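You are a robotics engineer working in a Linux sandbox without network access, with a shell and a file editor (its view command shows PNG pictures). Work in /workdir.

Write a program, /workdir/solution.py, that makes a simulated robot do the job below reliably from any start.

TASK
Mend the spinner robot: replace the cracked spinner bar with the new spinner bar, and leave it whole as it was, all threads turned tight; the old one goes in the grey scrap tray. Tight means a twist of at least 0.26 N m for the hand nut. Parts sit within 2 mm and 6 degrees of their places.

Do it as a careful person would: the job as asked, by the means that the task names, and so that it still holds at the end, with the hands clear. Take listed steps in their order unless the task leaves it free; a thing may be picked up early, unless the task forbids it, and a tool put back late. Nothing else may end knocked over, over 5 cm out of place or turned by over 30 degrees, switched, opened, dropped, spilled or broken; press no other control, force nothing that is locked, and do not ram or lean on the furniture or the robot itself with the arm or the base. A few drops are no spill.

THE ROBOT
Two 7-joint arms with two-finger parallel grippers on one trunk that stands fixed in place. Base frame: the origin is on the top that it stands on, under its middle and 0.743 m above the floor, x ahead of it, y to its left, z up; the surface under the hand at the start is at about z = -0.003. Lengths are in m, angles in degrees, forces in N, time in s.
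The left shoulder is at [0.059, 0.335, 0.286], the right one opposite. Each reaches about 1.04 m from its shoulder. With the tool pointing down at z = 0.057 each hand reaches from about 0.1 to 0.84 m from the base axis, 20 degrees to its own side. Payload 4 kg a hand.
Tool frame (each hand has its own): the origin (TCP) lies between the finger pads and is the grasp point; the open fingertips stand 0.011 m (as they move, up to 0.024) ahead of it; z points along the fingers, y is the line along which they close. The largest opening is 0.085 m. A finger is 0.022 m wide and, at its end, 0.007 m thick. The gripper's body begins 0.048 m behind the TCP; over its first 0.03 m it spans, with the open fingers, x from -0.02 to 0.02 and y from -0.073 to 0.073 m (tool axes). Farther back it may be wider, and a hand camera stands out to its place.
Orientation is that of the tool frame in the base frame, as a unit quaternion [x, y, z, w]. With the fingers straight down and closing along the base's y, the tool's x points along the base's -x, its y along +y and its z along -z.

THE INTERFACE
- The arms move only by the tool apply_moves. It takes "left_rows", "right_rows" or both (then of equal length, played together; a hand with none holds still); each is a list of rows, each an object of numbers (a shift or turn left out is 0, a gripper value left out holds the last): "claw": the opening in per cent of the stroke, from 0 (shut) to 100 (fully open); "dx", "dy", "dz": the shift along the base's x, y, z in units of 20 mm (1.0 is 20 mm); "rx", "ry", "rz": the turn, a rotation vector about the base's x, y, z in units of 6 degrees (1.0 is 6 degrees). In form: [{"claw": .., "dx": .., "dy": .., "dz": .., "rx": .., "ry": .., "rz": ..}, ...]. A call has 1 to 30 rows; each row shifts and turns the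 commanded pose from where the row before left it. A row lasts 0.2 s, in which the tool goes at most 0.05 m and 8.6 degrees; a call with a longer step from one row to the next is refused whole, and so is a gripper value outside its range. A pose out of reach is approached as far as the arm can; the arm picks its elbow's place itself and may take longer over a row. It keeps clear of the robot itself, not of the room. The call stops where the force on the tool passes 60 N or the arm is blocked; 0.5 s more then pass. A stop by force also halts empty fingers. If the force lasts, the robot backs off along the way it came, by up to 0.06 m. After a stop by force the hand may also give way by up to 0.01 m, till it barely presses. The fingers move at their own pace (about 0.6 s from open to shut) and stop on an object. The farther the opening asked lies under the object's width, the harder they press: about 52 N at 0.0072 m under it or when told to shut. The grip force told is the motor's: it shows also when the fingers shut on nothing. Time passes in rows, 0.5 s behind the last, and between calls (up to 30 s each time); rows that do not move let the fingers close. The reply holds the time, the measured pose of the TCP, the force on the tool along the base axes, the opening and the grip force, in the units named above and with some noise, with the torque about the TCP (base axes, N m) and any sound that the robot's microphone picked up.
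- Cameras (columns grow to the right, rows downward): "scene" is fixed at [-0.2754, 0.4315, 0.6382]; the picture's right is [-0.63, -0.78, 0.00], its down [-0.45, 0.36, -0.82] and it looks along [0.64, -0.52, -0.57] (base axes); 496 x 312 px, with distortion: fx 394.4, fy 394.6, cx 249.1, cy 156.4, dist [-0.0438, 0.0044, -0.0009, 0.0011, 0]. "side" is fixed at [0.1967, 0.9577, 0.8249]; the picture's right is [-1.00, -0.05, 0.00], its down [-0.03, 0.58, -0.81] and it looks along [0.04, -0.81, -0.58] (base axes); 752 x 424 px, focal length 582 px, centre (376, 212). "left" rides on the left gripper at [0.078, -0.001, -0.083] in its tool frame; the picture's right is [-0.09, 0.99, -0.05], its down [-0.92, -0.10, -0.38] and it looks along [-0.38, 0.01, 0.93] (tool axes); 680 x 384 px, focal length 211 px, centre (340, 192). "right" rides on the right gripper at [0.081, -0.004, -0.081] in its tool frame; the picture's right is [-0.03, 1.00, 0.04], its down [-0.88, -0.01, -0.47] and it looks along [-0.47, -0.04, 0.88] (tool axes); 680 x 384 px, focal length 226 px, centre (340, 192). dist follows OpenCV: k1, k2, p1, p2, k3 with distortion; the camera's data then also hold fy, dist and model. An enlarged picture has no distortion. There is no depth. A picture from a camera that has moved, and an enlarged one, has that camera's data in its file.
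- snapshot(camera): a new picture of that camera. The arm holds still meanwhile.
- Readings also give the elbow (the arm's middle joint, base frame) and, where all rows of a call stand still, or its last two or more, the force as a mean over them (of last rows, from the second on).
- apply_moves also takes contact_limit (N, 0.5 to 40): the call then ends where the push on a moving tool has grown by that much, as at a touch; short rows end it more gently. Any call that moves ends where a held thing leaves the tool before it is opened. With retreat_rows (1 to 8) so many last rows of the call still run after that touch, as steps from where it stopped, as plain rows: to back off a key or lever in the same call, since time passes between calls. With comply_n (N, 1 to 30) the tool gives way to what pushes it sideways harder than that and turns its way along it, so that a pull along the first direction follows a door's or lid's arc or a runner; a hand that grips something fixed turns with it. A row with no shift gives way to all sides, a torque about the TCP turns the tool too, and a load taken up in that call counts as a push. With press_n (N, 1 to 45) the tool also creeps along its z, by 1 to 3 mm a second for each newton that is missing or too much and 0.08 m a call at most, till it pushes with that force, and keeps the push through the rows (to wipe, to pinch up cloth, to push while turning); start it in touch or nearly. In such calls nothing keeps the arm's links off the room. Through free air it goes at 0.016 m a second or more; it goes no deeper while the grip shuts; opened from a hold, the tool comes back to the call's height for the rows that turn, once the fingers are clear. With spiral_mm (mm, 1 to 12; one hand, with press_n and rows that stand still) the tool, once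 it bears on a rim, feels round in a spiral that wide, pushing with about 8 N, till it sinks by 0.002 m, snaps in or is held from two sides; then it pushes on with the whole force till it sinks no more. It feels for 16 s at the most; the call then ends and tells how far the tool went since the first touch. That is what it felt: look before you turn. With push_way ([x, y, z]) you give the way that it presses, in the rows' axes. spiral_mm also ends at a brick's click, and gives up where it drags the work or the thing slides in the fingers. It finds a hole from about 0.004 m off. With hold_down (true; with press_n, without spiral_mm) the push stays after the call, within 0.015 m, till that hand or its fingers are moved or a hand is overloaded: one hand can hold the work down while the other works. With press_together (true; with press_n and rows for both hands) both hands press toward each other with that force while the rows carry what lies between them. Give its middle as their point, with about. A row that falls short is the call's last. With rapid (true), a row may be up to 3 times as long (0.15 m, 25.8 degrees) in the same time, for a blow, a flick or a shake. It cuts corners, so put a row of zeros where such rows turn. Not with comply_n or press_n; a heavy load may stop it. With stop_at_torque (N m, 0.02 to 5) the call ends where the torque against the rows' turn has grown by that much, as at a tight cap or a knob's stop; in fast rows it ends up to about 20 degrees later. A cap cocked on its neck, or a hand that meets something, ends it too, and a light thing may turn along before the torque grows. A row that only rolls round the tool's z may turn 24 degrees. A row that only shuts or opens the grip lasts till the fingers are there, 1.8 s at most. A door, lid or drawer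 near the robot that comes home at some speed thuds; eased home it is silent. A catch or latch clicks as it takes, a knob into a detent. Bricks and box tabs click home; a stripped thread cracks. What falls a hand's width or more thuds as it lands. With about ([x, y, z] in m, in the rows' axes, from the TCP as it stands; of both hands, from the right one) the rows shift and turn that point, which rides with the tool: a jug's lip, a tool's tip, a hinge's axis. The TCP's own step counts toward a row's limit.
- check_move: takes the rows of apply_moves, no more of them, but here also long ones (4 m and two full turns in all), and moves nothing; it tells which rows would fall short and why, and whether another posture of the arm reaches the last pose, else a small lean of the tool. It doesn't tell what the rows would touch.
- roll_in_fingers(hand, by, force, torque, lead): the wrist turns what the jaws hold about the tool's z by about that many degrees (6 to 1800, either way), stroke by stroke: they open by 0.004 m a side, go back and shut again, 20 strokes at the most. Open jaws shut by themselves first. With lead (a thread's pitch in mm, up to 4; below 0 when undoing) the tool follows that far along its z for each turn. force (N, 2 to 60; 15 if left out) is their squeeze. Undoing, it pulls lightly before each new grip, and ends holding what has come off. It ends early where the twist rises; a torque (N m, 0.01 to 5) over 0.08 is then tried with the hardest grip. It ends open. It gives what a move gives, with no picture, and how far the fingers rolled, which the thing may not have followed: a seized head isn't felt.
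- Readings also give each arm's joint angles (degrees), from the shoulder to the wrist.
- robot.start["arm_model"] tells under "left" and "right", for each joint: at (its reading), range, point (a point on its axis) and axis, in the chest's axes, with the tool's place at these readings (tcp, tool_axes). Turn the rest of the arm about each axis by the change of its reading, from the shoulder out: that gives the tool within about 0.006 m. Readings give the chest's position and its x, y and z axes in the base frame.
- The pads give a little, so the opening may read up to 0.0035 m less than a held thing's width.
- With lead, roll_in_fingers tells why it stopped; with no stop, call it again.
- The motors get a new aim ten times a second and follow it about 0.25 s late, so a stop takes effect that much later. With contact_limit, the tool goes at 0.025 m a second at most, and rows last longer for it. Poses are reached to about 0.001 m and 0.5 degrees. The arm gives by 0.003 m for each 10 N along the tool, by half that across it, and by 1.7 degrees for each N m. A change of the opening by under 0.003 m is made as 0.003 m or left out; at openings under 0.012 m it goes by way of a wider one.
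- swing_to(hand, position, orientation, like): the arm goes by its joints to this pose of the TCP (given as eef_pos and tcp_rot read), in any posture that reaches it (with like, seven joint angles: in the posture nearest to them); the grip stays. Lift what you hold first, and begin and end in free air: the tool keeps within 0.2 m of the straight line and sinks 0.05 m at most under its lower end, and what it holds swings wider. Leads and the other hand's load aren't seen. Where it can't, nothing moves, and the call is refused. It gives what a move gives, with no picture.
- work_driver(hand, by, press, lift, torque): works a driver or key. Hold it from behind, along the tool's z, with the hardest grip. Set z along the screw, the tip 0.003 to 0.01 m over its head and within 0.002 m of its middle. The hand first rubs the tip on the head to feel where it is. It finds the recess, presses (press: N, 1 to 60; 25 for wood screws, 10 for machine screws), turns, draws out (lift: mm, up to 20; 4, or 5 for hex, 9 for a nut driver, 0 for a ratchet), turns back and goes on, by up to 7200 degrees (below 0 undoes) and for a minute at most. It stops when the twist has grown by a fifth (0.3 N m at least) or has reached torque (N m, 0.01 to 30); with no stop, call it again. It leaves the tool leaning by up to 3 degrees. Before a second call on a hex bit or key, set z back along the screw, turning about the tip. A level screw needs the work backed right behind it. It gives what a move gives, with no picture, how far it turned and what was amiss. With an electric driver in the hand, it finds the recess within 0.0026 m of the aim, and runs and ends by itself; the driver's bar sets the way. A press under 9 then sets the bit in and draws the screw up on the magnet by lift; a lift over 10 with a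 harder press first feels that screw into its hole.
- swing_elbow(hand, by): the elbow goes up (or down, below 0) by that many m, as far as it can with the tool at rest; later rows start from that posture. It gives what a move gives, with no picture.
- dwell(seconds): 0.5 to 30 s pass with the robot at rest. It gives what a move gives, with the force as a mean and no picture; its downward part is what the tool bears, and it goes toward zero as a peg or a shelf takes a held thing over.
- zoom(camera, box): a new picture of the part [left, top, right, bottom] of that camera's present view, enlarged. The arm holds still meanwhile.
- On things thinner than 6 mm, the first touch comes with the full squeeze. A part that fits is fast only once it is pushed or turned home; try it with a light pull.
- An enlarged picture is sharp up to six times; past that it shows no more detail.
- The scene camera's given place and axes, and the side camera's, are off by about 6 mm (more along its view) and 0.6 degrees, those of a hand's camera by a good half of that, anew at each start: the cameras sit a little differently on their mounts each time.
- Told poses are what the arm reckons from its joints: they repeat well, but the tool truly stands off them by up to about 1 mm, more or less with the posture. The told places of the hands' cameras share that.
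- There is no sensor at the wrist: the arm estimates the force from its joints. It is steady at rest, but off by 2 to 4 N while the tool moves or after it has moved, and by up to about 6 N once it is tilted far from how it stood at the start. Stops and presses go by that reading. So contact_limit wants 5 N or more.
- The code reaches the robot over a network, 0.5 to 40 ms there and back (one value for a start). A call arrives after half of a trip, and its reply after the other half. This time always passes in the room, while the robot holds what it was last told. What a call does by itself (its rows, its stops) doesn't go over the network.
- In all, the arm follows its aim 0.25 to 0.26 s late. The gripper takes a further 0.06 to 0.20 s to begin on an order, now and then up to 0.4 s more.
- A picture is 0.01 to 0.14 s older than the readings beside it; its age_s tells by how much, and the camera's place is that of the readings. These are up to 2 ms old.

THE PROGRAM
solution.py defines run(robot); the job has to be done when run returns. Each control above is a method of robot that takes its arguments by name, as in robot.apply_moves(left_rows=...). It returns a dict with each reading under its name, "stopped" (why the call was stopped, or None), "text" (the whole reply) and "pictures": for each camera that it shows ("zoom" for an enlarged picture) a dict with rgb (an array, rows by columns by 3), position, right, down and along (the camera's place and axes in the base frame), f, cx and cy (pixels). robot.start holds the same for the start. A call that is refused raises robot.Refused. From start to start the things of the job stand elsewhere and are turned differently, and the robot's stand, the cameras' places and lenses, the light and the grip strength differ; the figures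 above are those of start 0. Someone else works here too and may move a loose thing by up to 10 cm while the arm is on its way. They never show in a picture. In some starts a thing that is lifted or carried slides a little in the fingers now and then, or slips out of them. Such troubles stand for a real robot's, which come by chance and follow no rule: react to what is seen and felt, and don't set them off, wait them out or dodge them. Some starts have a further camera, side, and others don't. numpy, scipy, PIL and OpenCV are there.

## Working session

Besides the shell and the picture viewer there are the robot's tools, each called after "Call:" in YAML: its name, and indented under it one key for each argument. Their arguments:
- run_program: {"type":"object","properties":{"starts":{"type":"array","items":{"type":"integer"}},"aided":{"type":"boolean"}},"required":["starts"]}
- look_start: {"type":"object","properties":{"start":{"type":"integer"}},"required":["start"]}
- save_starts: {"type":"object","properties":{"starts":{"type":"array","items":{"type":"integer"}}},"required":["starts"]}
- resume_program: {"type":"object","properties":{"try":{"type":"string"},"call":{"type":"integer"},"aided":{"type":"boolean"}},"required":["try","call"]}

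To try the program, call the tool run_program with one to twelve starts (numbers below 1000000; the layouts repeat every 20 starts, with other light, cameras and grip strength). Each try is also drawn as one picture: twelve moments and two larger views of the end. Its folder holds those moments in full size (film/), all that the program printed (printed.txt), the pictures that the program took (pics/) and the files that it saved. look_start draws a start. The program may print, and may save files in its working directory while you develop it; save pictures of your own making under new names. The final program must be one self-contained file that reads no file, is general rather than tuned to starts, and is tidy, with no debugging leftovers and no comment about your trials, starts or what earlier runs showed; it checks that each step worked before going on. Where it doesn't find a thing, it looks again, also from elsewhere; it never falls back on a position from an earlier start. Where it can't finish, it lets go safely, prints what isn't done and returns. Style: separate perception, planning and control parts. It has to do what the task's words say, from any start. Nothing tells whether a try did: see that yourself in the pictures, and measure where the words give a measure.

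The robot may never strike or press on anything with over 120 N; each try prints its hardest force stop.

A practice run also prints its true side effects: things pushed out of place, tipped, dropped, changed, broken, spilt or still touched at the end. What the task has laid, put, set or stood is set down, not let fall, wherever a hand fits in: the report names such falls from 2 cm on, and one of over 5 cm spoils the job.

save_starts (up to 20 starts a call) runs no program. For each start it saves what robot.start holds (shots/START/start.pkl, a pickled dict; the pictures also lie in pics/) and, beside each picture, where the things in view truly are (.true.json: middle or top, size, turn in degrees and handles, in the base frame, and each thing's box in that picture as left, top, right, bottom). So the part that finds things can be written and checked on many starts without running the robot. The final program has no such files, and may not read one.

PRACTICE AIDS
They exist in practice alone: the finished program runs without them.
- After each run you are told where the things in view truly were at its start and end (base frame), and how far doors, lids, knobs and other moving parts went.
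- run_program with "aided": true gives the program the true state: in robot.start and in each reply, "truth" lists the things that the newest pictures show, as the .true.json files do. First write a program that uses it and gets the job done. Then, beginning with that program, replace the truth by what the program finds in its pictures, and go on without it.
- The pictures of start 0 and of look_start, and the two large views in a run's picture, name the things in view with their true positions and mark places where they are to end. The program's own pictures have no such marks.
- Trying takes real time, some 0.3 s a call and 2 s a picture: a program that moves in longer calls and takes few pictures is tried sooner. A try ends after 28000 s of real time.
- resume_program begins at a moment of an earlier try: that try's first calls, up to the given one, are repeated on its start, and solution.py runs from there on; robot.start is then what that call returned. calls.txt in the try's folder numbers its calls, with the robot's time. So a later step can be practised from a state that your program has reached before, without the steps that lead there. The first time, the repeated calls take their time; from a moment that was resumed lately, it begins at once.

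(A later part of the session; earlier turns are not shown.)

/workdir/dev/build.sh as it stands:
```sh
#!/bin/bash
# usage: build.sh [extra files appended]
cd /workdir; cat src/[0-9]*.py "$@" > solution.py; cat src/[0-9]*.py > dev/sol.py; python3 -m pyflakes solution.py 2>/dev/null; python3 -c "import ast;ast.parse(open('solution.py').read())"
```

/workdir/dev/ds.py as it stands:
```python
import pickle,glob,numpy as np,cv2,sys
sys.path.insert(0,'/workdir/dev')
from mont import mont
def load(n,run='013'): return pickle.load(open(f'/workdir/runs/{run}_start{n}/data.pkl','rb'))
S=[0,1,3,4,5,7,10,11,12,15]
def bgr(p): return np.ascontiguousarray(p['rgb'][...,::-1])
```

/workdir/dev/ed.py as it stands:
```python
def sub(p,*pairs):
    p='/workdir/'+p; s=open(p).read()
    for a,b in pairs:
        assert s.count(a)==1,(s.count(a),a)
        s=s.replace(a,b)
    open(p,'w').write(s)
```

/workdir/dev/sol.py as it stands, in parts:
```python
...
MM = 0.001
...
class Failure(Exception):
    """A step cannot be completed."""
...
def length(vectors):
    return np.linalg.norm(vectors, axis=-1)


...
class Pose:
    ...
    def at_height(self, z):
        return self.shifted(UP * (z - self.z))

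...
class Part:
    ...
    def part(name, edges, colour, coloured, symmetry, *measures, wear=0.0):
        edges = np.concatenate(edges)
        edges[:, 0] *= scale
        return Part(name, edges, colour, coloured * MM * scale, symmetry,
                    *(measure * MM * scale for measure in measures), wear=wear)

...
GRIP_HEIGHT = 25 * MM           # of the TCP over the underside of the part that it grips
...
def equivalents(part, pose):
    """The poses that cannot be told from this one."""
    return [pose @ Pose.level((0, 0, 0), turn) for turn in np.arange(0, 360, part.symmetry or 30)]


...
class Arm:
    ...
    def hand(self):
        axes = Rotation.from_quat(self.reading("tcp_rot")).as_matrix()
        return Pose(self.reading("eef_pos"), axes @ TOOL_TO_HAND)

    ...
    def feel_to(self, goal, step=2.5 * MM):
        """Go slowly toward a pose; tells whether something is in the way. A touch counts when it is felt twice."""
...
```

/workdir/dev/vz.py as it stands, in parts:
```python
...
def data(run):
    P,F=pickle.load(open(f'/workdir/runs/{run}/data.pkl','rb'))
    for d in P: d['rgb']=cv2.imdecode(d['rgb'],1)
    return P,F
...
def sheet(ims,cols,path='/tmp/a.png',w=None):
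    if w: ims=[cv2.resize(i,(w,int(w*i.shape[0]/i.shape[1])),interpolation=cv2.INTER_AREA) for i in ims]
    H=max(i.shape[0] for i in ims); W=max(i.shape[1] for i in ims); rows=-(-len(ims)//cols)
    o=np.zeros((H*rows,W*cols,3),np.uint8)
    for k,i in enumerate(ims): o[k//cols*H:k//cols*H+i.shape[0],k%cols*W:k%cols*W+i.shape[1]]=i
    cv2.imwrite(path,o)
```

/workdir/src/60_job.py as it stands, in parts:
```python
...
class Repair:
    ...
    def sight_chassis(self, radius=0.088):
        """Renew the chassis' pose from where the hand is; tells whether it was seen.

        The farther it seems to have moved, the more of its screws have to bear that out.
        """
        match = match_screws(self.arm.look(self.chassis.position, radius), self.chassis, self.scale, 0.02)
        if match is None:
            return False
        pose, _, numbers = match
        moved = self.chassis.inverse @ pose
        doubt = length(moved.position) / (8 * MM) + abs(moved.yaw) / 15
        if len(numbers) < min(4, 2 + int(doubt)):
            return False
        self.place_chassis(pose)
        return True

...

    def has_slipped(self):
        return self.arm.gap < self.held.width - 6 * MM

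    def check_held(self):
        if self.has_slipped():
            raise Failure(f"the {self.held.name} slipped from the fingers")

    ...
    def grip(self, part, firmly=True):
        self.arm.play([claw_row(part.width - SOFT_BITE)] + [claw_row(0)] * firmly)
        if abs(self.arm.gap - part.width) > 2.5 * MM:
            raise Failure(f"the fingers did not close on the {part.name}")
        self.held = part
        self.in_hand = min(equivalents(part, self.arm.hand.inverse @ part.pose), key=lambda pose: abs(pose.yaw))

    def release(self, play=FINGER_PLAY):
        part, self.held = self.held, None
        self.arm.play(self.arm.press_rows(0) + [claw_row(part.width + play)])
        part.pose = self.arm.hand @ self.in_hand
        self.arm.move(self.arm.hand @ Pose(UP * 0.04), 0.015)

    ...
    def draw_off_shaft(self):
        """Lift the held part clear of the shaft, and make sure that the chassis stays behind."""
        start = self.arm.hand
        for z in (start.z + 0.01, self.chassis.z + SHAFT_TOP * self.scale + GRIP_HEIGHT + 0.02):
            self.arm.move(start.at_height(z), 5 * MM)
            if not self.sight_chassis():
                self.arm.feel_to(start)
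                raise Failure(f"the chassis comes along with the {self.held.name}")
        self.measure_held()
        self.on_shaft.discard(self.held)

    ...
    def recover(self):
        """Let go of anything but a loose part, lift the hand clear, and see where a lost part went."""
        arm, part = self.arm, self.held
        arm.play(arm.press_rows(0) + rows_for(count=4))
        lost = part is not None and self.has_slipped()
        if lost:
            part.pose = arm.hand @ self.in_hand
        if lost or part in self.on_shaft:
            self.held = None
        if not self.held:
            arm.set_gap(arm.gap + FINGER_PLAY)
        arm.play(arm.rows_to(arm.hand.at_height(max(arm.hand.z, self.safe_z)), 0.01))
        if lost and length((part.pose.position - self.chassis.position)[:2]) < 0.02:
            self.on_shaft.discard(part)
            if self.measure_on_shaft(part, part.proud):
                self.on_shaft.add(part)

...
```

```bash
cd /workdir && python3 - <<'E'
import cv2,numpy as np,glob,os
ims=[]
for s,t in ((700,'nut'),(805,'collar'),(847,'cap')):
    L=open(f'runs/036_start{s}/calls.txt').read().split('\n')
    import json
    Z=sorted(glob.glob(f'runs/036_start{s}/pics/*_zoom.json'))
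    print(s)
    for z in Z:
        j=json.load(open(z)); k=int(os.path.basename(z)[:3])
        if k>285 and j['position'][2]<0.19 : print('  ',k,j['position'],j['f'])
E
```

```text
700
   309 [0.2727, 0.2449, 0.1751] 418.4
   341 [0.3332, 0.0516, 0.1744] 1259.1
   373 [0.2183, -0.1461, 0.1769] 1088.2
   392 [0.179, -0.1335, 0.1728] 1067.8
   421 [0.4403, 0.0178, 0.1898] 353.3
   431 [0.4397, 0.0172, 0.1886] 350.2
   435 [0.4397, 0.0172, 0.1888] 350.5
   447 [0.4408, 0.0173, 0.1875] 349.7
   452 [0.4408, 0.0175, 0.1867] 347.3
   456 [0.4407, 0.0171, 0.1861] 346.6
   460 [0.4407, 0.0173, 0.1861] 347.0
   472 [0.4405, 0.0166, 0.1856] 344.8
   476 [0.4406, 0.0165, 0.1853] 344.6
   481 [0.4409, 0.0168, 0.184] 341.7
   486 [0.4404, 0.0163, 0.1844] 342.0
   496 [0.4407, 0.0158, 0.1823] 338.3
   498 [0.4416, 0.0017, 0.1821] 338.2
   500 [0.4403, -0.0113, 0.1821] 337.9
   502 [0.4361, -0.0246, 0.1821] 337.9
   504 [0.4301, -0.0373, 0.1821] 337.9
   506 [0.422, -0.0482, 0.1823] 337.6
   508 [0.4118, -0.0579, 0.182] 338.0
   510 [0.4006, -0.0656, 0.1821] 337.7
   512 [0.3881, -0.071, 0.182] 337.6
   514 [0.3745, -0.0743, 0.182] 337.6
   516 [0.3607, -0.0753, 0.1819] 337.3
   518 [0.3471, -0.0737, 0.1819] 337.1
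   520 [0.3341, -0.0699, 0.1816] 337.2
   522 [0.3214, -0.0637, 0.1818] 337.0
   524 [0.3105, -0.0556, 0.1815] 336.9
   526 [0.301, -0.0456, 0.1817] 336.9
   528 [0.2933, -0.0339, 0.1815] 336.6
   530 [0.2878, -0.0219, 0.1814] 336.6
   532 [0.2846, -0.0085, 0.1814] 336.3
   534 [0.4407, 0.0157, 0.1822] 336.8
   538 [0.4408, 0.0152, 0.1823] 338.3
   540 [0.4417, 0.002, 0.1822] 338.2
   542 [0.4401, -0.012, 0.1822] 338.1
   544 [0.4367, -0.0246, 0.1821] 338.0
   546 [0.4305, -0.0372, 0.1825] 337.9
   561 [0.5155, 0.1215, 0.1756] 1308.7
805
   289 [0.2293, 0.2604, 0.1747] 397.6
   320 [0.3048, 0.0633, 0.1715] 1224.5
   338 [0.3845, 0.1495, 0.1686] 1209.5
   370 [0.4552, 0.0732, 0.168] 1031.7
   399 [0.3453, -0.0237, 0.1835] 339.6
   403 [0.3454, -0.0232, 0.1833] 338.7
   408 [0.3459, -0.0236, 0.1832] 338.3
   413 [0.346, -0.0238, 0.1821] 337.3
   425 [0.3457, -0.0236, 0.1817] 335.4
   429 [0.3452, -0.0235, 0.1818] 335.5
   434 [0.3457, -0.0232, 0.1808] 333.6
   439 [0.3457, -0.0233, 0.1808] 333.5
   450 [0.3452, -0.0238, 0.1788] 329.1
   454 [0.345, -0.0239, 0.1789] 329.8
   465 [0.3451, -0.024, 0.1778] 326.9
   467 [0.3398, -0.0365, 0.1779] 327.0
   469 [0.3324, -0.048, 0.1779] 327.1
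   471 [0.3228, -0.0582, 0.1779] 326.9
   473 [0.3118, -0.0666, 0.178] 326.5
   475 [0.2998, -0.0732, 0.178] 326.2
   477 [0.2864, -0.0771, 0.1779] 325.9
   479 [0.2734, -0.0793, 0.178] 327.0
   481 [0.2591, -0.0787, 0.1782] 326.4
   483 [0.2453, -0.0758, 0.1778] 326.4
   485 [0.2324, -0.0709, 0.1776] 325.9
   487 [0.2205, -0.0636, 0.1774] 325.9
   489 [0.21, -0.0543, 0.1771] 325.5
   491 [0.202, -0.0436, 0.1771] 325.5
   493 [0.1955, -0.0312, 0.177] 325.7
   495 [0.191, -0.0183, 0.1767] 325.4
   497 [0.1889, -0.0044, 0.1765] 324.8
   499 [0.1895, 0.0095, 0.1764] 324.7
   501 [0.1924, 0.0228, 0.1762] 324.6
   503 [0.345, -0.0245, 0.1779] 325.8
   506 [0.3451, -0.0245, 0.178] 327.6
   508 [0.3396, -0.0369, 0.1781] 327.6
   510 [0.3323, -0.0486, 0.1785] 327.7
   512 [0.3231, -0.0585, 0.1786] 327.6
   514 [0.312, -0.0672, 0.1784] 327.4
   516 [0.3007, -0.0733, 0.1785] 327.4
   532 [0.4668, -0.0011, 0.169] 1228.4
847
   293 [0.4433, 0.3765, 0.1702] 379.9
   325 [0.3311, -0.0451, 0.1694] 1214.2
   355 [0.1863, -0.0016, 0.1703] 1048.4
   385 [0.4301, 0.1779, 0.1859] 342.8
   390 [0.4307, 0.1771, 0.1853] 342.1
   395 [0.4308, 0.1774, 0.184] 339.7
   400 [0.4308, 0.1775, 0.1842] 340.3
   411 [0.4308, 0.1767, 0.1835] 338.7
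   416 [0.4312, 0.1776, 0.1818] 335.9
   421 [0.4305, 0.1774, 0.182] 335.6
   426 [0.4306, 0.1775, 0.181] 334.3
   436 [0.4298, 0.177, 0.1805] 332.3
   446 [0.43, 0.177, 0.1794] 330.4
   448 [0.4353, 0.1646, 0.1795] 330.4
   450 [0.4388, 0.1518, 0.1794] 330.4
   452 [0.4396, 0.1381, 0.1793] 330.2
   454 [0.4382, 0.1243, 0.1794] 330.3
   456 [0.4346, 0.1114, 0.1793] 330.0
   458 [0.4285, 0.099, 0.1793] 330.3
   460 [0.4207, 0.0881, 0.1795] 330.3
   462 [0.4112, 0.0787, 0.1794] 330.2
   464 [0.4003, 0.0712, 0.1793] 330.0
   466 [0.3879, 0.0653, 0.1793] 329.7
   468 [0.3744, 0.0621, 0.1789] 329.5
   470 [0.3611, 0.0611, 0.1791] 329.7
   472 [0.3477, 0.0625, 0.1792] 329.4
   474 [0.3348, 0.0662, 0.1793] 329.5
   476 [0.3223, 0.0721, 0.1789] 329.8
   478 [0.3116, 0.0797, 0.1789] 329.2
   480 [0.3024, 0.0895, 0.1789] 329.2
   482 [0.2945, 0.1007, 0.1788] 329.2
   484 [0.4296, 0.1773, 0.1798] 329.8
   487 [0.4293, 0.177, 0.1804] 332.9
   489 [0.435, 0.1646, 0.1806] 333.0
   491 [0.4385, 0.1512, 0.1805] 332.9
   494 [0.4393, 0.1375, 0.1803] 332.6
   496 [0.438, 0.1237, 0.1804] 332.9
   498 [0.4347, 0.1109, 0.1805] 332.6
   500 [0.4283, 0.0986, 0.1803] 332.2
   502 [0.4204, 0.0875, 0.1807] 332.1
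   504 [0.411, 0.078, 0.1803] 332.1
   506 [0.3995, 0.0703, 0.1803] 331.8
   508 [0.3866, 0.0647, 0.1803] 331.8
   510 [0.3738, 0.0611, 0.1802] 331.7
   512 [0.3604, 0.0601, 0.1802] 331.5
   514 [0.347, 0.0615, 0.1801] 331.3
   516 [0.3338, 0.0651, 0.1801] 331.2
   518 [0.3214, 0.0713, 0.18] 331.4
   520 [0.3108, 0.0791, 0.1799] 331.2
   522 [0.3011, 0.0889, 0.18] 331.4
   524 [0.2936, 0.1001, 0.1801] 331.4
   526 [0.4294, 0.1775, 0.1801] 332.2
   530 [0.43, 0.1767, 0.1792] 330.7
   532 [0.4355, 0.1647, 0.1792] 330.4
   534 [0.4386, 0.1514, 0.1792] 330.4
   536 [0.4397, 0.1379, 0.1792] 330.6
   538 [0.4387, 0.1248, 0.1791] 330.6
   540 [0.4351, 0.1114, 0.179] 330.4
   542 [0.4298, 0.1001, 0.1791] 330.3
   544 [0.4225, 0.0891, 0.179] 330.3
   560 [0.3959, 0.2003, 0.1787] 1271.2
   576 [0.4148, 0.288, 0.1632] 1271.2
```

```bash
cd /workdir && python3 - <<'E'
import sys; sys.path.insert(0,'dev')
from ed import sub
sub('src/60_job.py',
('length(moved.position) / (8 * MM)','length(moved.position) / (25 * MM)'),
('''                self.arm.feel_to(start)
''','''                self.arm.feel_to(start.at_height(self.held.pose.z + GRIP_HEIGHT))
'''),
('''        if abs(self.arm.gap - part.width) > 2.5 * MM:
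            raise Failure(f"the fingers did not close on the {part.name}")
        self.held = part
        self.in_hand = min(equivalents(part, self.arm.hand.inverse @ part.pose), key=lambda pose: abs(pose.yaw))
''','''        self.held = part
        self.in_hand = min(equivalents(part, self.arm.hand.inverse @ part.pose), key=lambda pose: abs(pose.yaw))
        if self.is_empty_handed():
            raise Failure(f"the {part.name} is no longer where it was")
        if abs(self.arm.gap - part.width) > 2.5 * MM:
            self.held = None
            raise Failure(f"the fingers did not close on the {part.name}")
'''),
('def has_slipped(self)','def is_empty_handed(self)'),
('        if self.has_slipped():','        if self.is_empty_handed():'),
('and self.has_slipped()','and self.is_empty_handed()'))
E
dev/build.sh dev/hook.py; cat dev/lg.sh
```

```text
#!/bin/bash
# lg.sh run from to [grep]
awk -v a=$2 -v b=$3 '{n=substr($1,2)+0; if(n>=a&&n<=b)print}' /workdir/runs/$1/log.txt | grep -E "${4:-.}" | sed -E 's/J \[[^]]*\]//; s/play<//; s/stopped in row ([0-9]+) \((left|right) hand\):/STOP\1/; s/the force on the tool changed by as much.*/touch/; s/ +/ /g' | cut -c1-${W:-170}
```

Call:
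run_program:
  starts: [931,952,973,994,1015,1036,1057,1078,1099]

```text
start 931: the program ran to its end; ended at 724 s after 542 calls; force stops 0; side effects: none; picture: runs/037_start931/film.png
truly, at the start (base frame, m): spinner robot middle [0.369, 0.106, 0.053], turned -78.0 degrees; new spinner bar middle [0.307, 0.32, 0.012], turned 47.0 degrees; clamp collar middle [0.373, 0.107, 0.072], turned -78.0 degrees; hand nut middle [0.373, 0.107, 0.084], turned -78.0 degrees; shaft cap middle [0.373, 0.107, 0.102], turned -78.0 degrees; cracked spinner bar middle [0.373, 0.107, 0.062], turned -78.0 degrees; grey scrap tray top [0.399, -0.102, 0.009], turned 79.0 degrees; scrap tray middle [0.399, -0.102, 0.018], turned 79.0 degrees; spinner robot leaflet middle [0.612, 0.074, 0.129], turned -99.0 degrees; spinner work board middle [0.357, 0.094, 0.0], turned -94.0 degrees; insulating tape roll middle [0.702, 0.619, 0.006], turned -64.0 degrees
truly, at the end (base frame, m): spinner robot middle [0.369, 0.115, 0.053], turned -77.0 degrees; new spinner bar middle [0.373, 0.116, 0.062], turned 103.0 degrees; clamp collar middle [0.373, 0.117, 0.072], turned -80.0 degrees; hand nut middle [0.373, 0.116, 0.084], turned -26.0 degrees; shaft cap middle [0.373, 0.116, 0.102], turned -165.0 degrees; cracked spinner bar middle [0.401, -0.101, 0.016], turned -101.0 degrees; grey scrap tray top [0.4, -0.103, 0.009], turned 79.0 degrees; spinner work board middle [0.359, 0.094, 0.0], turned -94.0 degrees; spinner robot leaflet middle [0.612, 0.074, 0.129], turned -99.0 degrees; scrap tray middle [0.4, -0.103, 0.018], turned 79.0 degrees; grease tin middle [0.587, -0.425, 0.015], turned -113.0 degrees
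The spinner robot is mended.

start 952: the program ran to its end; ended at 705 s after 526 calls; force stops 0; side effects: none; picture: runs/037_start952/film.png
truly, at the start (base frame, m): 
truly, at the end (base frame, m): spinner robot middle [0.376, 0.138, 0.052], turned -87.0 degrees; new spinner bar middle [0.38, 0.139, 0.061], turned 93.0 degrees; clamp collar middle [0.38, 0.139, 0.07], turned -108.0 degrees; hand nut middle [0.381, 0.139, 0.083], turned 144.0 degrees; shaft cap middle [0.381, 0.139, 0.101], turned -176.0 degrees; cracked spinner bar middle [0.377, -0.16, 0.014], turned -90.0 degrees; grey scrap tray top [0.372, -0.166, 0.007], turned 90.0 degrees; spinner work board middle [0.316, 0.033, -0.002], turned -90.0 degrees; spinner robot leaflet middle [0.589, 0.026, 0.127], turned -86.0 degrees; scrap tray middle [0.372, -0.166, 0.015], turned 90.0 degrees; grease tin middle [0.641, -0.41, 0.011], turned 64.0 degrees
Trying to fit the new bar: the left arm was stopped: stopped in row 4 (left hand): the held thing left the tool; the commanded pose is now the measured one.
The spinner robot is mended.

start 973: the program ran to its end; ended at 749 s after 538 calls; force stops 0; side effects: none; picture: runs/037_start973/film.png
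truly, at the start (base frame, m): spinner robot middle [0.355, 0.003, 0.051], turned -76.0 degrees; new spinner bar middle [0.204, 0.235, 0.008], turned 80.0 degrees; clamp collar middle [0.36, 0.004, 0.07], turned -76.0 degrees; hand nut middle [0.36, 0.004, 0.083], turned -76.0 degrees; shaft cap middle [0.36, 0.004, 0.101], turned -76.0 degrees; cracked spinner bar middle [0.36, 0.004, 0.06], turned -76.0 degrees; grey scrap tray top [0.378, -0.24, 0.004], turned 90.0 degrees; spinner robot leaflet middle [0.549, -0.111, 0.124], turned -92.0 degrees; scrap tray middle [0.378, -0.24, 0.014], turned 90.0 degrees; spinner work board middle [0.316, -0.045, -0.004], turned -92.0 degrees
truly, at the end (base frame, m): spinner robot middle [0.357, 0.0, 0.051], turned -78.0 degrees; new spinner bar middle [0.363, 0.001, 0.06], turned 102.0 degrees; clamp collar middle [0.362, 0.001, 0.069], turned -80.0 degrees; hand nut middle [0.362, 0.001, 0.083], turned -95.0 degrees; shaft cap middle [0.362, 0.001, 0.101], turned 11.0 degrees; cracked spinner bar middle [0.385, -0.236, 0.012], turned -90.0 degrees; grey scrap tray top [0.379, -0.241, 0.004], turned 90.0 degrees; spinner work board middle [0.317, -0.046, -0.004], turned -92.0 degrees; spinner robot leaflet middle [0.549, -0.111, 0.124], turned -92.0 degrees; scrap tray middle [0.379, -0.241, 0.014], turned 90.0 degrees; grease tin middle [0.615, -0.501, 0.009], turned -103.0 degrees; battery charger middle [0.535, -0.649, 0.01], turned -115.0 degrees
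The spinner robot is mended.

start 994: the program ran to its end; ended at 691 s after 505 calls; force stops 0; side effects: none; picture: runs/037_start994/film.png
truly, at the start (base frame, m): spinner robot middle [0.299, -0.013, 0.046], turned -82.0 degrees; new spinner bar middle [0.322, 0.226, 0.006], turned 29.0 degrees; clamp collar middle [0.303, -0.012, 0.064], turned -82.0 degrees; hand nut middle [0.303, -0.012, 0.077], turned -82.0 degrees; shaft cap middle [0.303, -0.012, 0.095], turned -82.0 degrees; cracked spinner bar middle [0.303, -0.012, 0.055], turned -82.0 degrees; grey scrap tray top [0.362, -0.205, 0.002], turned 108.0 degrees; spinner robot leaflet middle [0.596, 0.012, 0.123], turned -94.0 degrees; scrap tray middle [0.362, -0.205, 0.011], turned 108.0 degrees; spinner work board middle [0.326, -0.004, -0.006], turned -91.0 degrees
truly, at the end (base frame, m): spinner robot middle [0.3, -0.016, 0.046], turned -84.0 degrees; new spinner bar middle [0.304, -0.015, 0.055], turned 96.0 degrees; clamp collar middle [0.305, -0.015, 0.064], turned -85.0 degrees; hand nut middle [0.305, -0.015, 0.077], turned 17.0 degrees; shaft cap middle [0.305, -0.015, 0.095], turned -47.0 degrees; cracked spinner bar middle [0.364, -0.205, 0.01], turned -72.0 degrees; grey scrap tray top [0.363, -0.207, 0.002], turned 108.0 degrees; spinner work board middle [0.327, -0.006, -0.006], turned -91.0 degrees; scrap tray middle [0.363, -0.207, 0.011], turned 108.0 degrees; spinner robot leaflet middle [0.596, 0.012, 0.123], turned -94.0 degrees; battery charger middle [0.539, -0.649, 0.009], turned -144.0 degrees; grease tin middle [0.615, -0.557, 0.007], turned -37.0 degrees
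The spinner robot is mended.

start 1015: the program ran to its end; ended at 694 s after 529 calls; force stops 0; side effects: none; picture: runs/037_start1015/film.png
truly, at the start (base frame, m): spinner robot middle [0.396, 0.091, 0.052], turned -91.0 degrees; new spinner bar middle [0.31, 0.356, 0.01], turned 12.0 degrees; clamp collar middle [0.4, 0.091, 0.07], turned -91.0 degrees; hand nut middle [0.4, 0.091, 0.083], turned -91.0 degrees; shaft cap middle [0.4, 0.091, 0.101], turned -91.0 degrees; cracked spinner bar middle [0.4, 0.091, 0.06], turned -91.0 degrees; grey scrap tray top [0.393, -0.144, 0.007], turned 86.0 degrees; spinner robot leaflet middle [0.614, 0.028, 0.127], turned -97.0 degrees; spinner work board middle [0.344, 0.074, -0.002], turned -95.0 degrees; scrap tray middle [0.393, -0.144, 0.016], turned 86.0 degrees; insulating tape roll middle [0.687, 0.534, 0.003], turned -139.0 degrees
truly, at the end (base frame, m): spinner robot middle [0.397, 0.092, 0.052], turned -90.0 degrees; new spinner bar middle [0.402, 0.092, 0.06], turned -89.0 degrees; clamp collar middle [0.401, 0.092, 0.07], turned -67.0 degrees; hand nut middle [0.401, 0.092, 0.083], turned 2.0 degrees; shaft cap middle [0.401, 0.092, 0.101], turned -164.0 degrees; cracked spinner bar middle [0.395, -0.141, 0.014], turned -94.0 degrees; grey scrap tray top [0.395, -0.145, 0.007], turned 86.0 degrees; spinner work board middle [0.345, 0.073, -0.002], turned -95.0 degrees; spinner robot leaflet middle [0.614, 0.028, 0.127], turned -97.0 degrees; scrap tray middle [0.395, -0.145, 0.016], turned 86.0 degrees; grease tin middle [0.607, -0.404, 0.01], turned -111.0 degrees; battery charger middle [0.608, -0.571, 0.013], turned -99.0 degrees
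The spinner robot is mended.

start 1036: the program ran to its end; ended at 733 s after 544 calls; force stops 0; side effects: none; picture: runs/037_start1036/film.png
truly, at the start (base frame, m): spinner robot middle [0.329, 0.087, 0.053], turned -121.0 degrees; new spinner bar middle [0.25, 0.282, 0.01], turned -103.0 degrees; clamp collar middle [0.333, 0.085, 0.072], turned -121.0 degrees; hand nut middle [0.333, 0.085, 0.085], turned -121.0 degrees; shaft cap middle [0.333, 0.085, 0.104], turned -121.0 degrees; cracked spinner bar middle [0.333, 0.085, 0.062], turned -121.0 degrees; grey scrap tray top [0.362, -0.162, 0.006], turned 104.0 degrees; insulating tape roll middle [0.65, 0.433, 0.003], turned -94.0 degrees; spinner robot leaflet middle [0.596, -0.083, 0.126], turned -97.0 degrees; spinner work board middle [0.323, 0.029, -0.002], turned -94.0 degrees; masking tape roll middle [0.679, 0.591, 0.005], turned 123.0 degrees; scrap tray middle [0.362, -0.162, 0.015], turned 104.0 degrees
truly, at the end (base frame, m): spinner robot middle [0.325, 0.092, 0.053], turned -124.0 degrees; new spinner bar middle [0.329, 0.09, 0.062], turned -124.0 degrees; clamp collar middle [0.328, 0.09, 0.072], turned -93.0 degrees; hand nut middle [0.329, 0.089, 0.085], turned 39.0 degrees; shaft cap middle [0.329, 0.089, 0.104], turned 147.0 degrees; cracked spinner bar middle [0.364, -0.16, 0.014], turned -75.0 degrees; grey scrap tray top [0.362, -0.162, 0.006], turned 104.0 degrees; spinner work board middle [0.323, 0.029, -0.002], turned -94.0 degrees; scrap tray middle [0.362, -0.162, 0.015], turned 104.0 degrees; spinner robot leaflet middle [0.596, -0.083, 0.126], turned -97.0 degrees; insulating tape roll middle [0.65, 0.433, 0.003], turned -94.0 degrees
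Trying to pull off the cap: the left arm was stopped: stopped in row 30 (left hand): the held thing left the tool; the commanded pose is now the measured one.
The spinner robot is mended.

start 1057: the program ran to its end; ended at 694 s after 547 calls; force stops 0; side effects: none; picture: runs/037_start1057/film.png
truly, at the start (base frame, m): spinner robot middle [0.362, -0.029, 0.056], turned -77.0 degrees; new spinner bar middle [0.306, 0.223, 0.013], turned -6.0 degrees; clamp collar middle [0.366, -0.028, 0.074], turned -77.0 degrees; hand nut middle [0.366, -0.028, 0.088], turned -77.0 degrees; shaft cap middle [0.366, -0.028, 0.106], turned -77.0 degrees; cracked spinner bar middle [0.366, -0.028, 0.064], turned -77.0 degrees; grey scrap tray top [0.442, -0.255, 0.01], turned 103.0 degrees; spinner robot leaflet middle [0.622, -0.065, 0.129], turned -87.0 degrees; scrap tray middle [0.442, -0.255, 0.019], turned 103.0 degrees; spinner work board middle [0.358, -0.057, 0.001], turned -87.0 degrees
truly, at the end (base frame, m): spinner robot middle [0.362, -0.024, 0.056], turned -85.0 degrees; new spinner bar middle [0.367, -0.024, 0.064], turned -85.0 degrees; clamp collar middle [0.367, -0.024, 0.074], turned -86.0 degrees; hand nut middle [0.367, -0.024, 0.088], turned 53.0 degrees; shaft cap middle [0.367, -0.024, 0.106], turned 70.0 degrees; cracked spinner bar middle [0.443, -0.252, 0.017], turned -77.0 degrees; grey scrap tray top [0.442, -0.255, 0.01], turned 103.0 degrees; spinner work board middle [0.358, -0.057, 0.001], turned -87.0 degrees; spinner robot leaflet middle [0.622, -0.065, 0.129], turned -87.0 degrees; scrap tray middle [0.442, -0.255, 0.019], turned 103.0 degrees; grease tin middle [0.662, -0.581, 0.014], turned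 -59.0 degrees
The spinner robot is mended.

start 1078: the program ran to its end; ended at 741 s after 538 calls; force stops 0; side effects: none; picture: runs/037_start1078/film.png
truly, at the start (base frame, m): spinner robot middle [0.305, -0.029, 0.058], turned -70.0 degrees; new spinner bar middle [0.265, 0.198, 0.016], turned 92.0 degrees; clamp collar middle [0.31, -0.028, 0.077], turned -70.0 degrees; hand nut middle [0.31, -0.028, 0.09], turned -70.0 degrees; shaft cap middle [0.31, -0.028, 0.109], turned -70.0 degrees; cracked spinner bar middle [0.31, -0.028, 0.067], turned -70.0 degrees; grey scrap tray top [0.378, -0.272, 0.012], turned 97.0 degrees; spinner robot leaflet middle [0.599, -0.065, 0.132], turned -92.0 degrees; scrap tray middle [0.378, -0.272, 0.021], turned 97.0 degrees; spinner work board middle [0.328, -0.053, 0.004], turned -87.0 degrees
truly, at the end (base frame, m): spinner robot middle [0.305, -0.033, 0.058], turned -74.0 degrees; new spinner bar middle [0.311, -0.032, 0.067], turned 106.0 degrees; clamp collar middle [0.311, -0.032, 0.077], turned -75.0 degrees; hand nut middle [0.31, -0.032, 0.09], turned 111.0 degrees; shaft cap middle [0.31, -0.032, 0.109], turned 16.0 degrees; cracked spinner bar middle [0.38, -0.271, 0.02], turned -83.0 degrees; grey scrap tray top [0.378, -0.273, 0.012], turned 97.0 degrees; spinner work board middle [0.328, -0.054, 0.004], turned -87.0 degrees; spinner robot leaflet middle [0.599, -0.065, 0.132], turned -92.0 degrees; scrap tray middle [0.378, -0.273, 0.021], turned 97.0 degrees; grease tin middle [0.65, -0.504, 0.017], turned 134.0 degrees; battery charger middle [0.617, -0.659, 0.018], turned -57.0 degrees
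The spinner robot is mended.

start 1099: the program ran to its end; ended at 710 s after 518 calls; force stops 0; side effects: none; picture: runs/037_start1099/film.png
truly, at the start (base frame, m): spinner robot middle [0.314, 0.073, 0.053], turned -124.0 degrees; new spinner bar middle [0.284, 0.255, 0.012], turned -4.0 degrees; clamp collar middle [0.318, 0.07, 0.072], turned -124.0 degrees; hand nut middle [0.318, 0.07, 0.085], turned -124.0 degrees; shaft cap middle [0.318, 0.07, 0.103], turned -124.0 degrees; cracked spinner bar middle [0.318, 0.07, 0.062], turned -124.0 degrees; grey scrap tray top [0.343, -0.162, 0.008], turned -86.0 degrees; spinner robot leaflet middle [0.563, -0.027, 0.129], turned -92.0 degrees; spinner work board middle [0.304, 0.02, 0.0], turned -93.0 degrees; scrap tray middle [0.343, -0.162, 0.017], turned -86.0 degrees; insulating tape roll middle [0.643, 0.465, 0.023], turned -110.0 degrees; masking tape roll middle [0.587, 0.593, 0.044], turned -131.0 degrees
truly, at the end (base frame, m): spinner robot middle [0.316, 0.072, 0.053], turned -125.0 degrees; new spinner bar middle [0.32, 0.069, 0.062], turned -125.0 degrees; clamp collar middle [0.32, 0.069, 0.072], turned -118.0 degrees; hand nut middle [0.32, 0.069, 0.085], turned -163.0 degrees; shaft cap middle [0.32, 0.069, 0.103], turned -38.0 degrees; cracked spinner bar middle [0.347, -0.158, 0.016], turned -86.0 degrees; grey scrap tray top [0.344, -0.162, 0.008], turned -86.0 degrees; spinner work board middle [0.305, 0.019, 0.0], turned -93.0 degrees; spinner robot leaflet middle [0.563, -0.027, 0.129], turned -92.0 degrees; scrap tray middle [0.344, -0.162, 0.017], turned -86.0 degrees; grease tin middle [0.561, -0.501, 0.015], turned 150.0 degrees; battery charger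 middle [0.527, -0.63, 0.014], turned -149.0 degrees
The spinner robot is mended.
```

```bash
cd /workdir && dev/build.sh && cp solution.py dev/clean_037.py; dev/lg.sh 037_start931 27 46; echo; n=$(grep -n "left the tool" runs/037_start1036/log.txt | head -1 | sed -E 's/^[0-9]+:\[([0-9]+).*/\1/'); dev/lg.sh 037_start1036 $((n-3)) $((n+22)) | cut -c1-150
```

```text
[27 t48] r play_through<move<pull_cap [380.7 61. 102.4] y-90.3 l[56.3 0.1] F [-4.8, -2.5, 2.9] Tz -0.58 gap 0.0 
[28 t50] r feel_to<pull_cap<remove_cap [380.9 60.2 88.6] y-90.2 l[55.8 -0.1] F [-4.2, -2.0, 4.1] Tz -0.41 gap 0.0 STOP8 touch
[29 t52] r feel_to<pull_cap<remove_cap [380.8 60. 88.5] y-90.2 l[56.1 -0.2] F [-3.8, -2.2, 3.5] Tz -0.35 gap 0.0 STOP5 touch
[30 t53] r press<pull_cap<remove_cap [381. 59.7 87.8] y-89.9 l[57.2 -0.2] F [-6.0, -10.4, 36.3] Tz -0.27 gap 0.0 
[31 t55] l play_through<move<pull_cap [373.3 107.5 153.5] y11.9 l[ 0. -0.3] F [-0.2, 1.6, 0.3] Tz 0.17 gap 0.0853 
[32 t55] chassis True [373.4 107.3 43.4] y-78.0 l[0. 0.]
[33 t56] l play_through<move<reach_round [373.5 107.2 142. ] y12.2 l[0.2 0.4] F [-0.1, 0.5, 1.8] Tz 0.24 gap 0.0335 
[34 t58] l feel_to<reach_round<pull_cap [373.6 107.6 121.8] y12.1 l[-0.2 0.1] F [0.5, 0.1, 1.4] Tz 0.2 gap 0.0335 
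[35 t58] l play_through<move<reach_round [373.5 107.4 118.7] y11.7 l[ 0. -0.2] F [0.3, 0.5, 0.6] Tz 0.25 gap 0.0335 
[36 t60] l grip<pull_cap<remove_cap [373.4 107.8 118.7] y11.7 l[ 0. -0.3] F [0.1, -0.2, 0.4] Tz 0.28 gap 0.0172 
[37 t62] l play_through<move<pull_cap [372.8 107.1 146.6] y11.7 l[ 0. -0.3] F [0.4, 0.5, -0.5] Tz -0.01 gap 0.0172 pop
[38 t64] r press<pull_cap<remove_cap [380.8 59.5 88.6] y-90.3 l[56. 0.] F [-2.5, -0.7, 3.0] Tz -0.41 gap 0.0 
[39 t65] r play_through<move<pull_cap [380.6 55.1 100.5] y-90.3 l[55.9 0.1] F [-1.2, -2.3, 0.8] Tz -0.23 gap 0.0 
[40 t66] r play_through<move<pull_cap [380.4 -25.3 130.5] y-90.3 l[55.8 0. ] F [-2.5, -1.0, -1.4] Tz -0.42 gap 0.0 
[41 t68] r play_through<move<pull_cap [380.7 -25.4 250.4] y-89.8 l[55.7 0.3] F [-2.8, -0.8, 0.5] Tz -0.37 gap 0.0853 
[42 t72] r swing<pull_cap<remove_cap<attempt [ 359.5 -196. 318.9] y-0.2 l[-0.2 0.1] F [-1.6, -0.7, 0.6] Tz 0.1 gap 0.0853 
[43 t73] l play_through<move<draw_off_shaft [373. 106.4 156.6] y11.7 l[ 0. -0.3] F [0.5, 0.2, 0.2] Tz -0.04 gap 0.0172 
[44 t73] chassis True [372. 119. 43.4] y-76.9 l[0. 0.]
[45 t74] l play_through<move<draw_off_shaft [372.9 107.6 146.3] y11.7 l[ 0. -0.2] F [0.3, 0.7, 1.6] Tz 0.23 gap 0.0172 
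[46 t74] chassis True [372.1 118.9 43.4] y-76.8 l[0. 0.]

[46 t76] chassis True [331.9 85.8 44. ] y-121.4 l[0. 0.]
[47 t76] fit fit_in_fingers<measure_held<draw_off_shaft<pull_cap cap [332.5 85.1 123.5] y178.7 l[0.1 0.6] sup 0.90
[47 t76] fit fit_in_fingers<measure_held<draw_off_shaft<pull_cap cap [332.3 85.1 123.7] y178.7 l[0. 0.7] sup 0.90
[47 t76] fit fit_in_fingers<measure_held<draw_off_shaft<pull_cap cap [332.8 85. 123.1] y178.7 l[0. 0.7] sup 0.90
[47 t76] fit fit_in_fingers<measure_held<draw_off_shaft<pull_cap cap [333.3 85. 122.6] y178.7 l[0. 0.5] sup 0.89
[47 t76] fit fit_in_fingers<measure_held<draw_off_shaft<pull_cap cap [336.9 84.7 119.3] y178.7 l[-0.1 -1.6] sup 0.76
[47 t76] fit fit_in_fingers<measure_held<draw_off_shaft<pull_cap cap [339.3 84.5 117. ] y178.7 l[-0. -2.8] sup 0.59
[47 t76] held cap [ -0.1 0.1 -25. ] y-0.1 l[ 0.2 -0.2] -> [ -0.3 0.1 -24.7] y-0.1 l[ 0.2 -0.9]
[48 t78] l play_through<move<travel [331.7 85.4 169.8] y178.9 l[ 0.1 -0.2] F [-0.4, -0.5, -2.2] Tz 0.11 gap 0.0175 
[49 t84] l play_through<move<travel [367.4 215.2 169.4] y30.3 l[-1. 0.5] F [0.7, -0.3, 0.1] Tz -0.07 gap 0.0036 STOP30 the held thing left the tool; t
[49 t84] EXC remove_cap Failure('the left arm was stopped: STOP30 the held thing left the tool; the commanded pose is now the measured one')
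[50 t86] l recover<attempt [367.3 215.2 169.4] y30.3 l[-1. 0.5] F [0.7, -0.3, 0.2] Tz -0.07 gap 0.0 
[51 t86] l set_gap<recover<attempt [367.3 215.2 169.4] y30.3 l[-1. 0.5] F [0.6, -0.4, 0.0] Tz -0.06 gap 0.0158 
[52 t87] l recover<attempt [367.3 215.2 169.4] y30.3 l[-1. 0.5] F [0.6, -0.3, 0.1] Tz -0.07 gap 0.0158 
[53 t89] l play_through<move<travel [366.1 214.7 320. ] y-0.0 l[-0.1 0.1] F [0.0, 0.0, -1.2] Tz 0.03 gap 0.0851 
[55 t91] l play_through<move<travel [360.4 383.3 320.2] y0.1 l[ 0. -0.2] F [0.1, -2.0, -0.6] Tz 0.0 gap 0.0851 
[56 t94] r play_through<move<travel [322.6 82.8 169.1] y17.6 l[ 0. -0.1] F [0.1, 0.0, 0.9] Tz -0.05 gap 0.0851 
[57 t94] r play_through<move<travel [322.6 82.4 154.2] y17.5 l[ 0.1 -0.1] F [-0.3, 1.0, 0.8] Tz -0.16 gap 0.0851 
[59 t96] r play_through<move<calibrate_camera [363.7 5.8 204.5] y41.9 l[-0.1 -0. ] F [-0.4, -0.4, -0.9] Tz -0.26 gap 0.0851 
[61 t98] r play_through<move<calibrate_camera [357.9 36.1 153.4] y72.6 l[10.8 17. ] F [-0.2, 0.0, 0.1] Tz -0.17 gap 0.0851 
[63 t100] r play_through<move<calibrate_camera [348.6 7.4 169.4] y102.6 l[-0.2 -0.1] F [-0.4, -0.4, 0.1] Tz -0.02 gap 0.0851 
[65 t101] r play_through<move<calibrate_camera [316. 86.7 166.2] y132.3 l[-10.8 -16.8] F [0.0, -2.4, 0.2] Tz 0.1 gap 0.0851 
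[67 t103] r play_through<move<calibrate_camera [336.3 1.4 204.6] y162.4 l[ 0.6 -0.1] F [-1.2, 0.6, -1.4] Tz -0.1 gap 0.0851 
[69 t105] r play_through<move<calibrate_camera [341.1 88.7 154. ] y-162.8 l[-0.3 -0.3] F [-0.1, -1.2, -1.0] Tz -0.07 gap 0.0851 
[70 t105] cal True [ 4.5 -1.8 -10.5 0.3 -0.3 -0.2] [332.8 85.5 43. ] y-121.3 l[0. 0.] 1.0299
[71 t107] l play_through<move<travel [360.4 458.9 320.1] y-0.0 l[0.2 0.2] F [0.7, -3.3, -0.5] Tz 0.0 gap 0.0851 
```

```bash
cd /workdir && dev/lg.sh 037_start1036 71 125 "fit measure|EXC|grip|done|release" | cut -c1-140 | head -20; python3 - <<'E'
import sys; sys.path.insert(0,'/workdir/dev')
from vz import *
P,F=data('037_start1036')
Q=[d for d in P if 53<=d['n']<=100 and 'calibrate' not in d['who']][:6]
print([(d['n'],d['who']) for d in Q])
sheet([d['rgb'][...,::-1].copy() for d in Q],2,w=600)
E
```

```text
[74 t112] fit measure<locate<fetch<remove_cap cap [358.4 210.8 1.9] y-0.0 l[-0.1 0.1] sup 0.99
[77 t115] fit measure<locate<fetch<remove_cap cap [358.3 211. 2.6] y2.0 l[0. 0.5] sup 0.99
[81 t120] r grip<fetch<remove_cap [357.6 210.9 28.4] y62.1 l[0.2 0.5] F [0.5, -0.3, -0.1] Tz -0.07 gap 0.0175 
[89 t131] r release<set_down<park [364.5 215.5 28.6] y60.1 l[ 0.3 -0.1] F [0.8, -0.3, 0.6] Tz -0.1 gap 0.0337 
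[90 t133] r play_through<move<release [365.1 213.9 68.6] y60.1 l[ 0.3 -0.1] F [0.5, 0.0, -0.3] Tz 0.01 gap 0.0337 
[90 t133] done remove_cap
[99 t143] r grip<turn_nut<undo_nut [332.5 85.3 97.4] y-0.9 l[-0.3 0. ] F [0.5, -0.9, 1.0] Tz 0.04 gap 0.0323 
[101 t146] r release<undo_nut<remove_nut [332.6 85.3 97.1] y19.1 l[-0.2 -0.2] F [-0.5, -0.4, 0.5] Tz -0.15 gap 0.0495 
[102 t148] r play_through<move<release [333.2 84.9 137. ] y19.2 l[-0.2 -0.2] F [1.1, 0.1, -1.8] Tz -0.22 gap 0.0495 
[109 t153] r grip<turn_nut<undo_nut [332.9 85.3 96.3] y19.0 l[-0.2 -0. ] F [-0.1, -0.5, -0.3] Tz -0.16 gap 0.0323 
[113 t163] r grip<turn_nut<undo_nut [332.9 85.5 96.6] y19.0 l[-0. 0.1] F [-0.3, -0.6, -0.4] Tz -0.23 gap 0.0323 
[117 t172] r grip<turn_nut<undo_nut [332.9 85.5 96.7] y19.0 l[-0. 0.1] F [0.0, -0.1, -1.2] Tz -0.09 gap 0.0323 
[122 t182] r grip<turn_nut<undo_nut [332.6 85.3 98.9] y18.9 l[ 0.1 -0.1] F [1.2, -0.3, -1.0] Tz -0.14 gap 0.0323 
[(54, 'look<overviews<whereabouts<locate'), (74, 'look<measure<locate<fetch'), (77, 'look<measure<locate<fetch'), (85, 'look<park<remove_cap<attempt'), (94, 'look<sight_chassis<go_over_chassis<sight_nut'), (95, 'look<sight_nut<undo_nut<remove_nut')]
```

View /tmp/a.png

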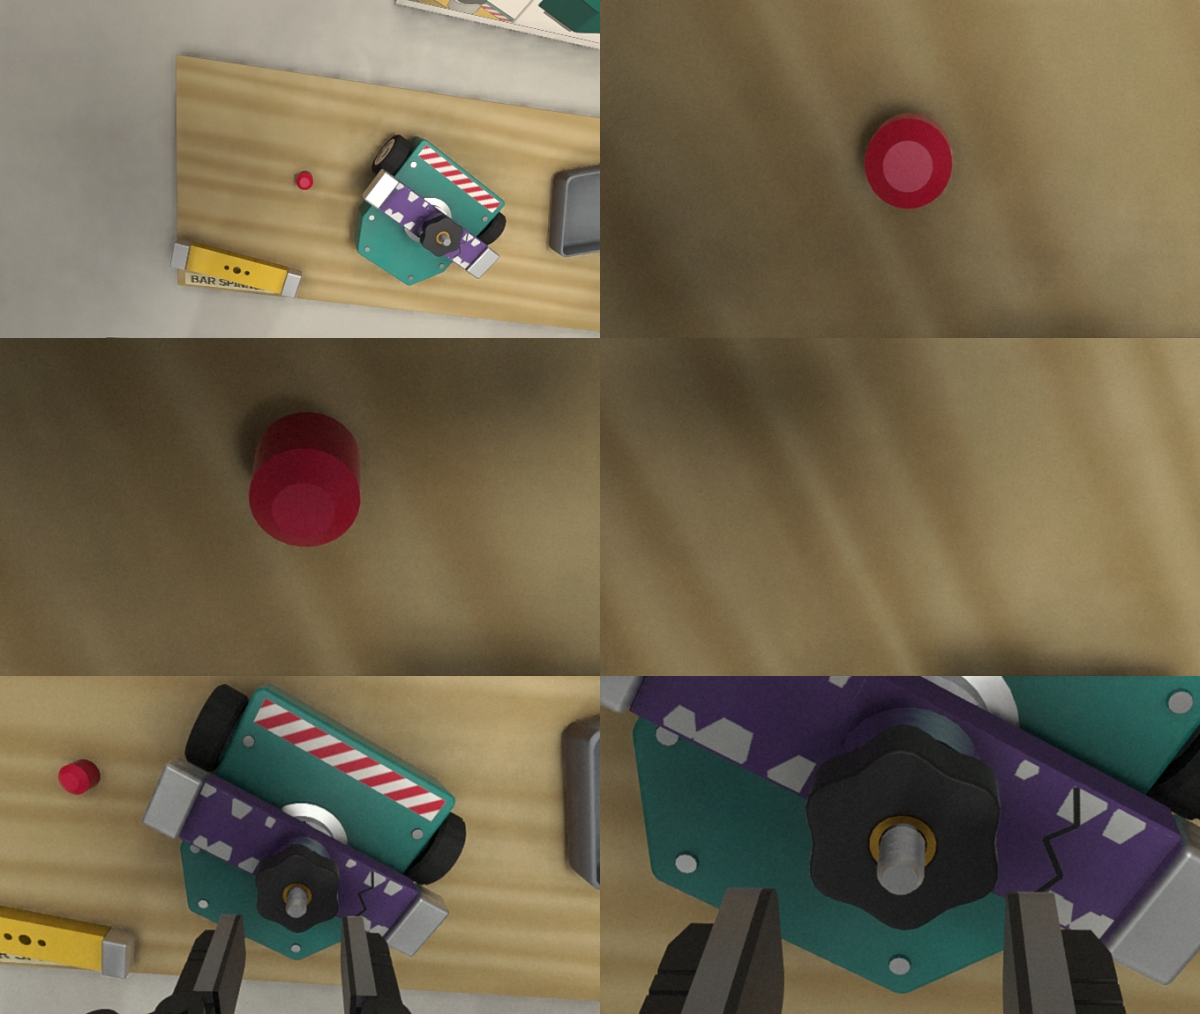

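```bash
cd /workdir && cmp solution.py dev/clean_037.py && awk 'length>120' solution.py; grep -nE "truth|open\(|pickle|TODO|debug" solution.py; python3 -m pyflakes solution.py; wc -l solution.py
```

```text
1415 solution.py
python3.13: No module named pyflakes
```

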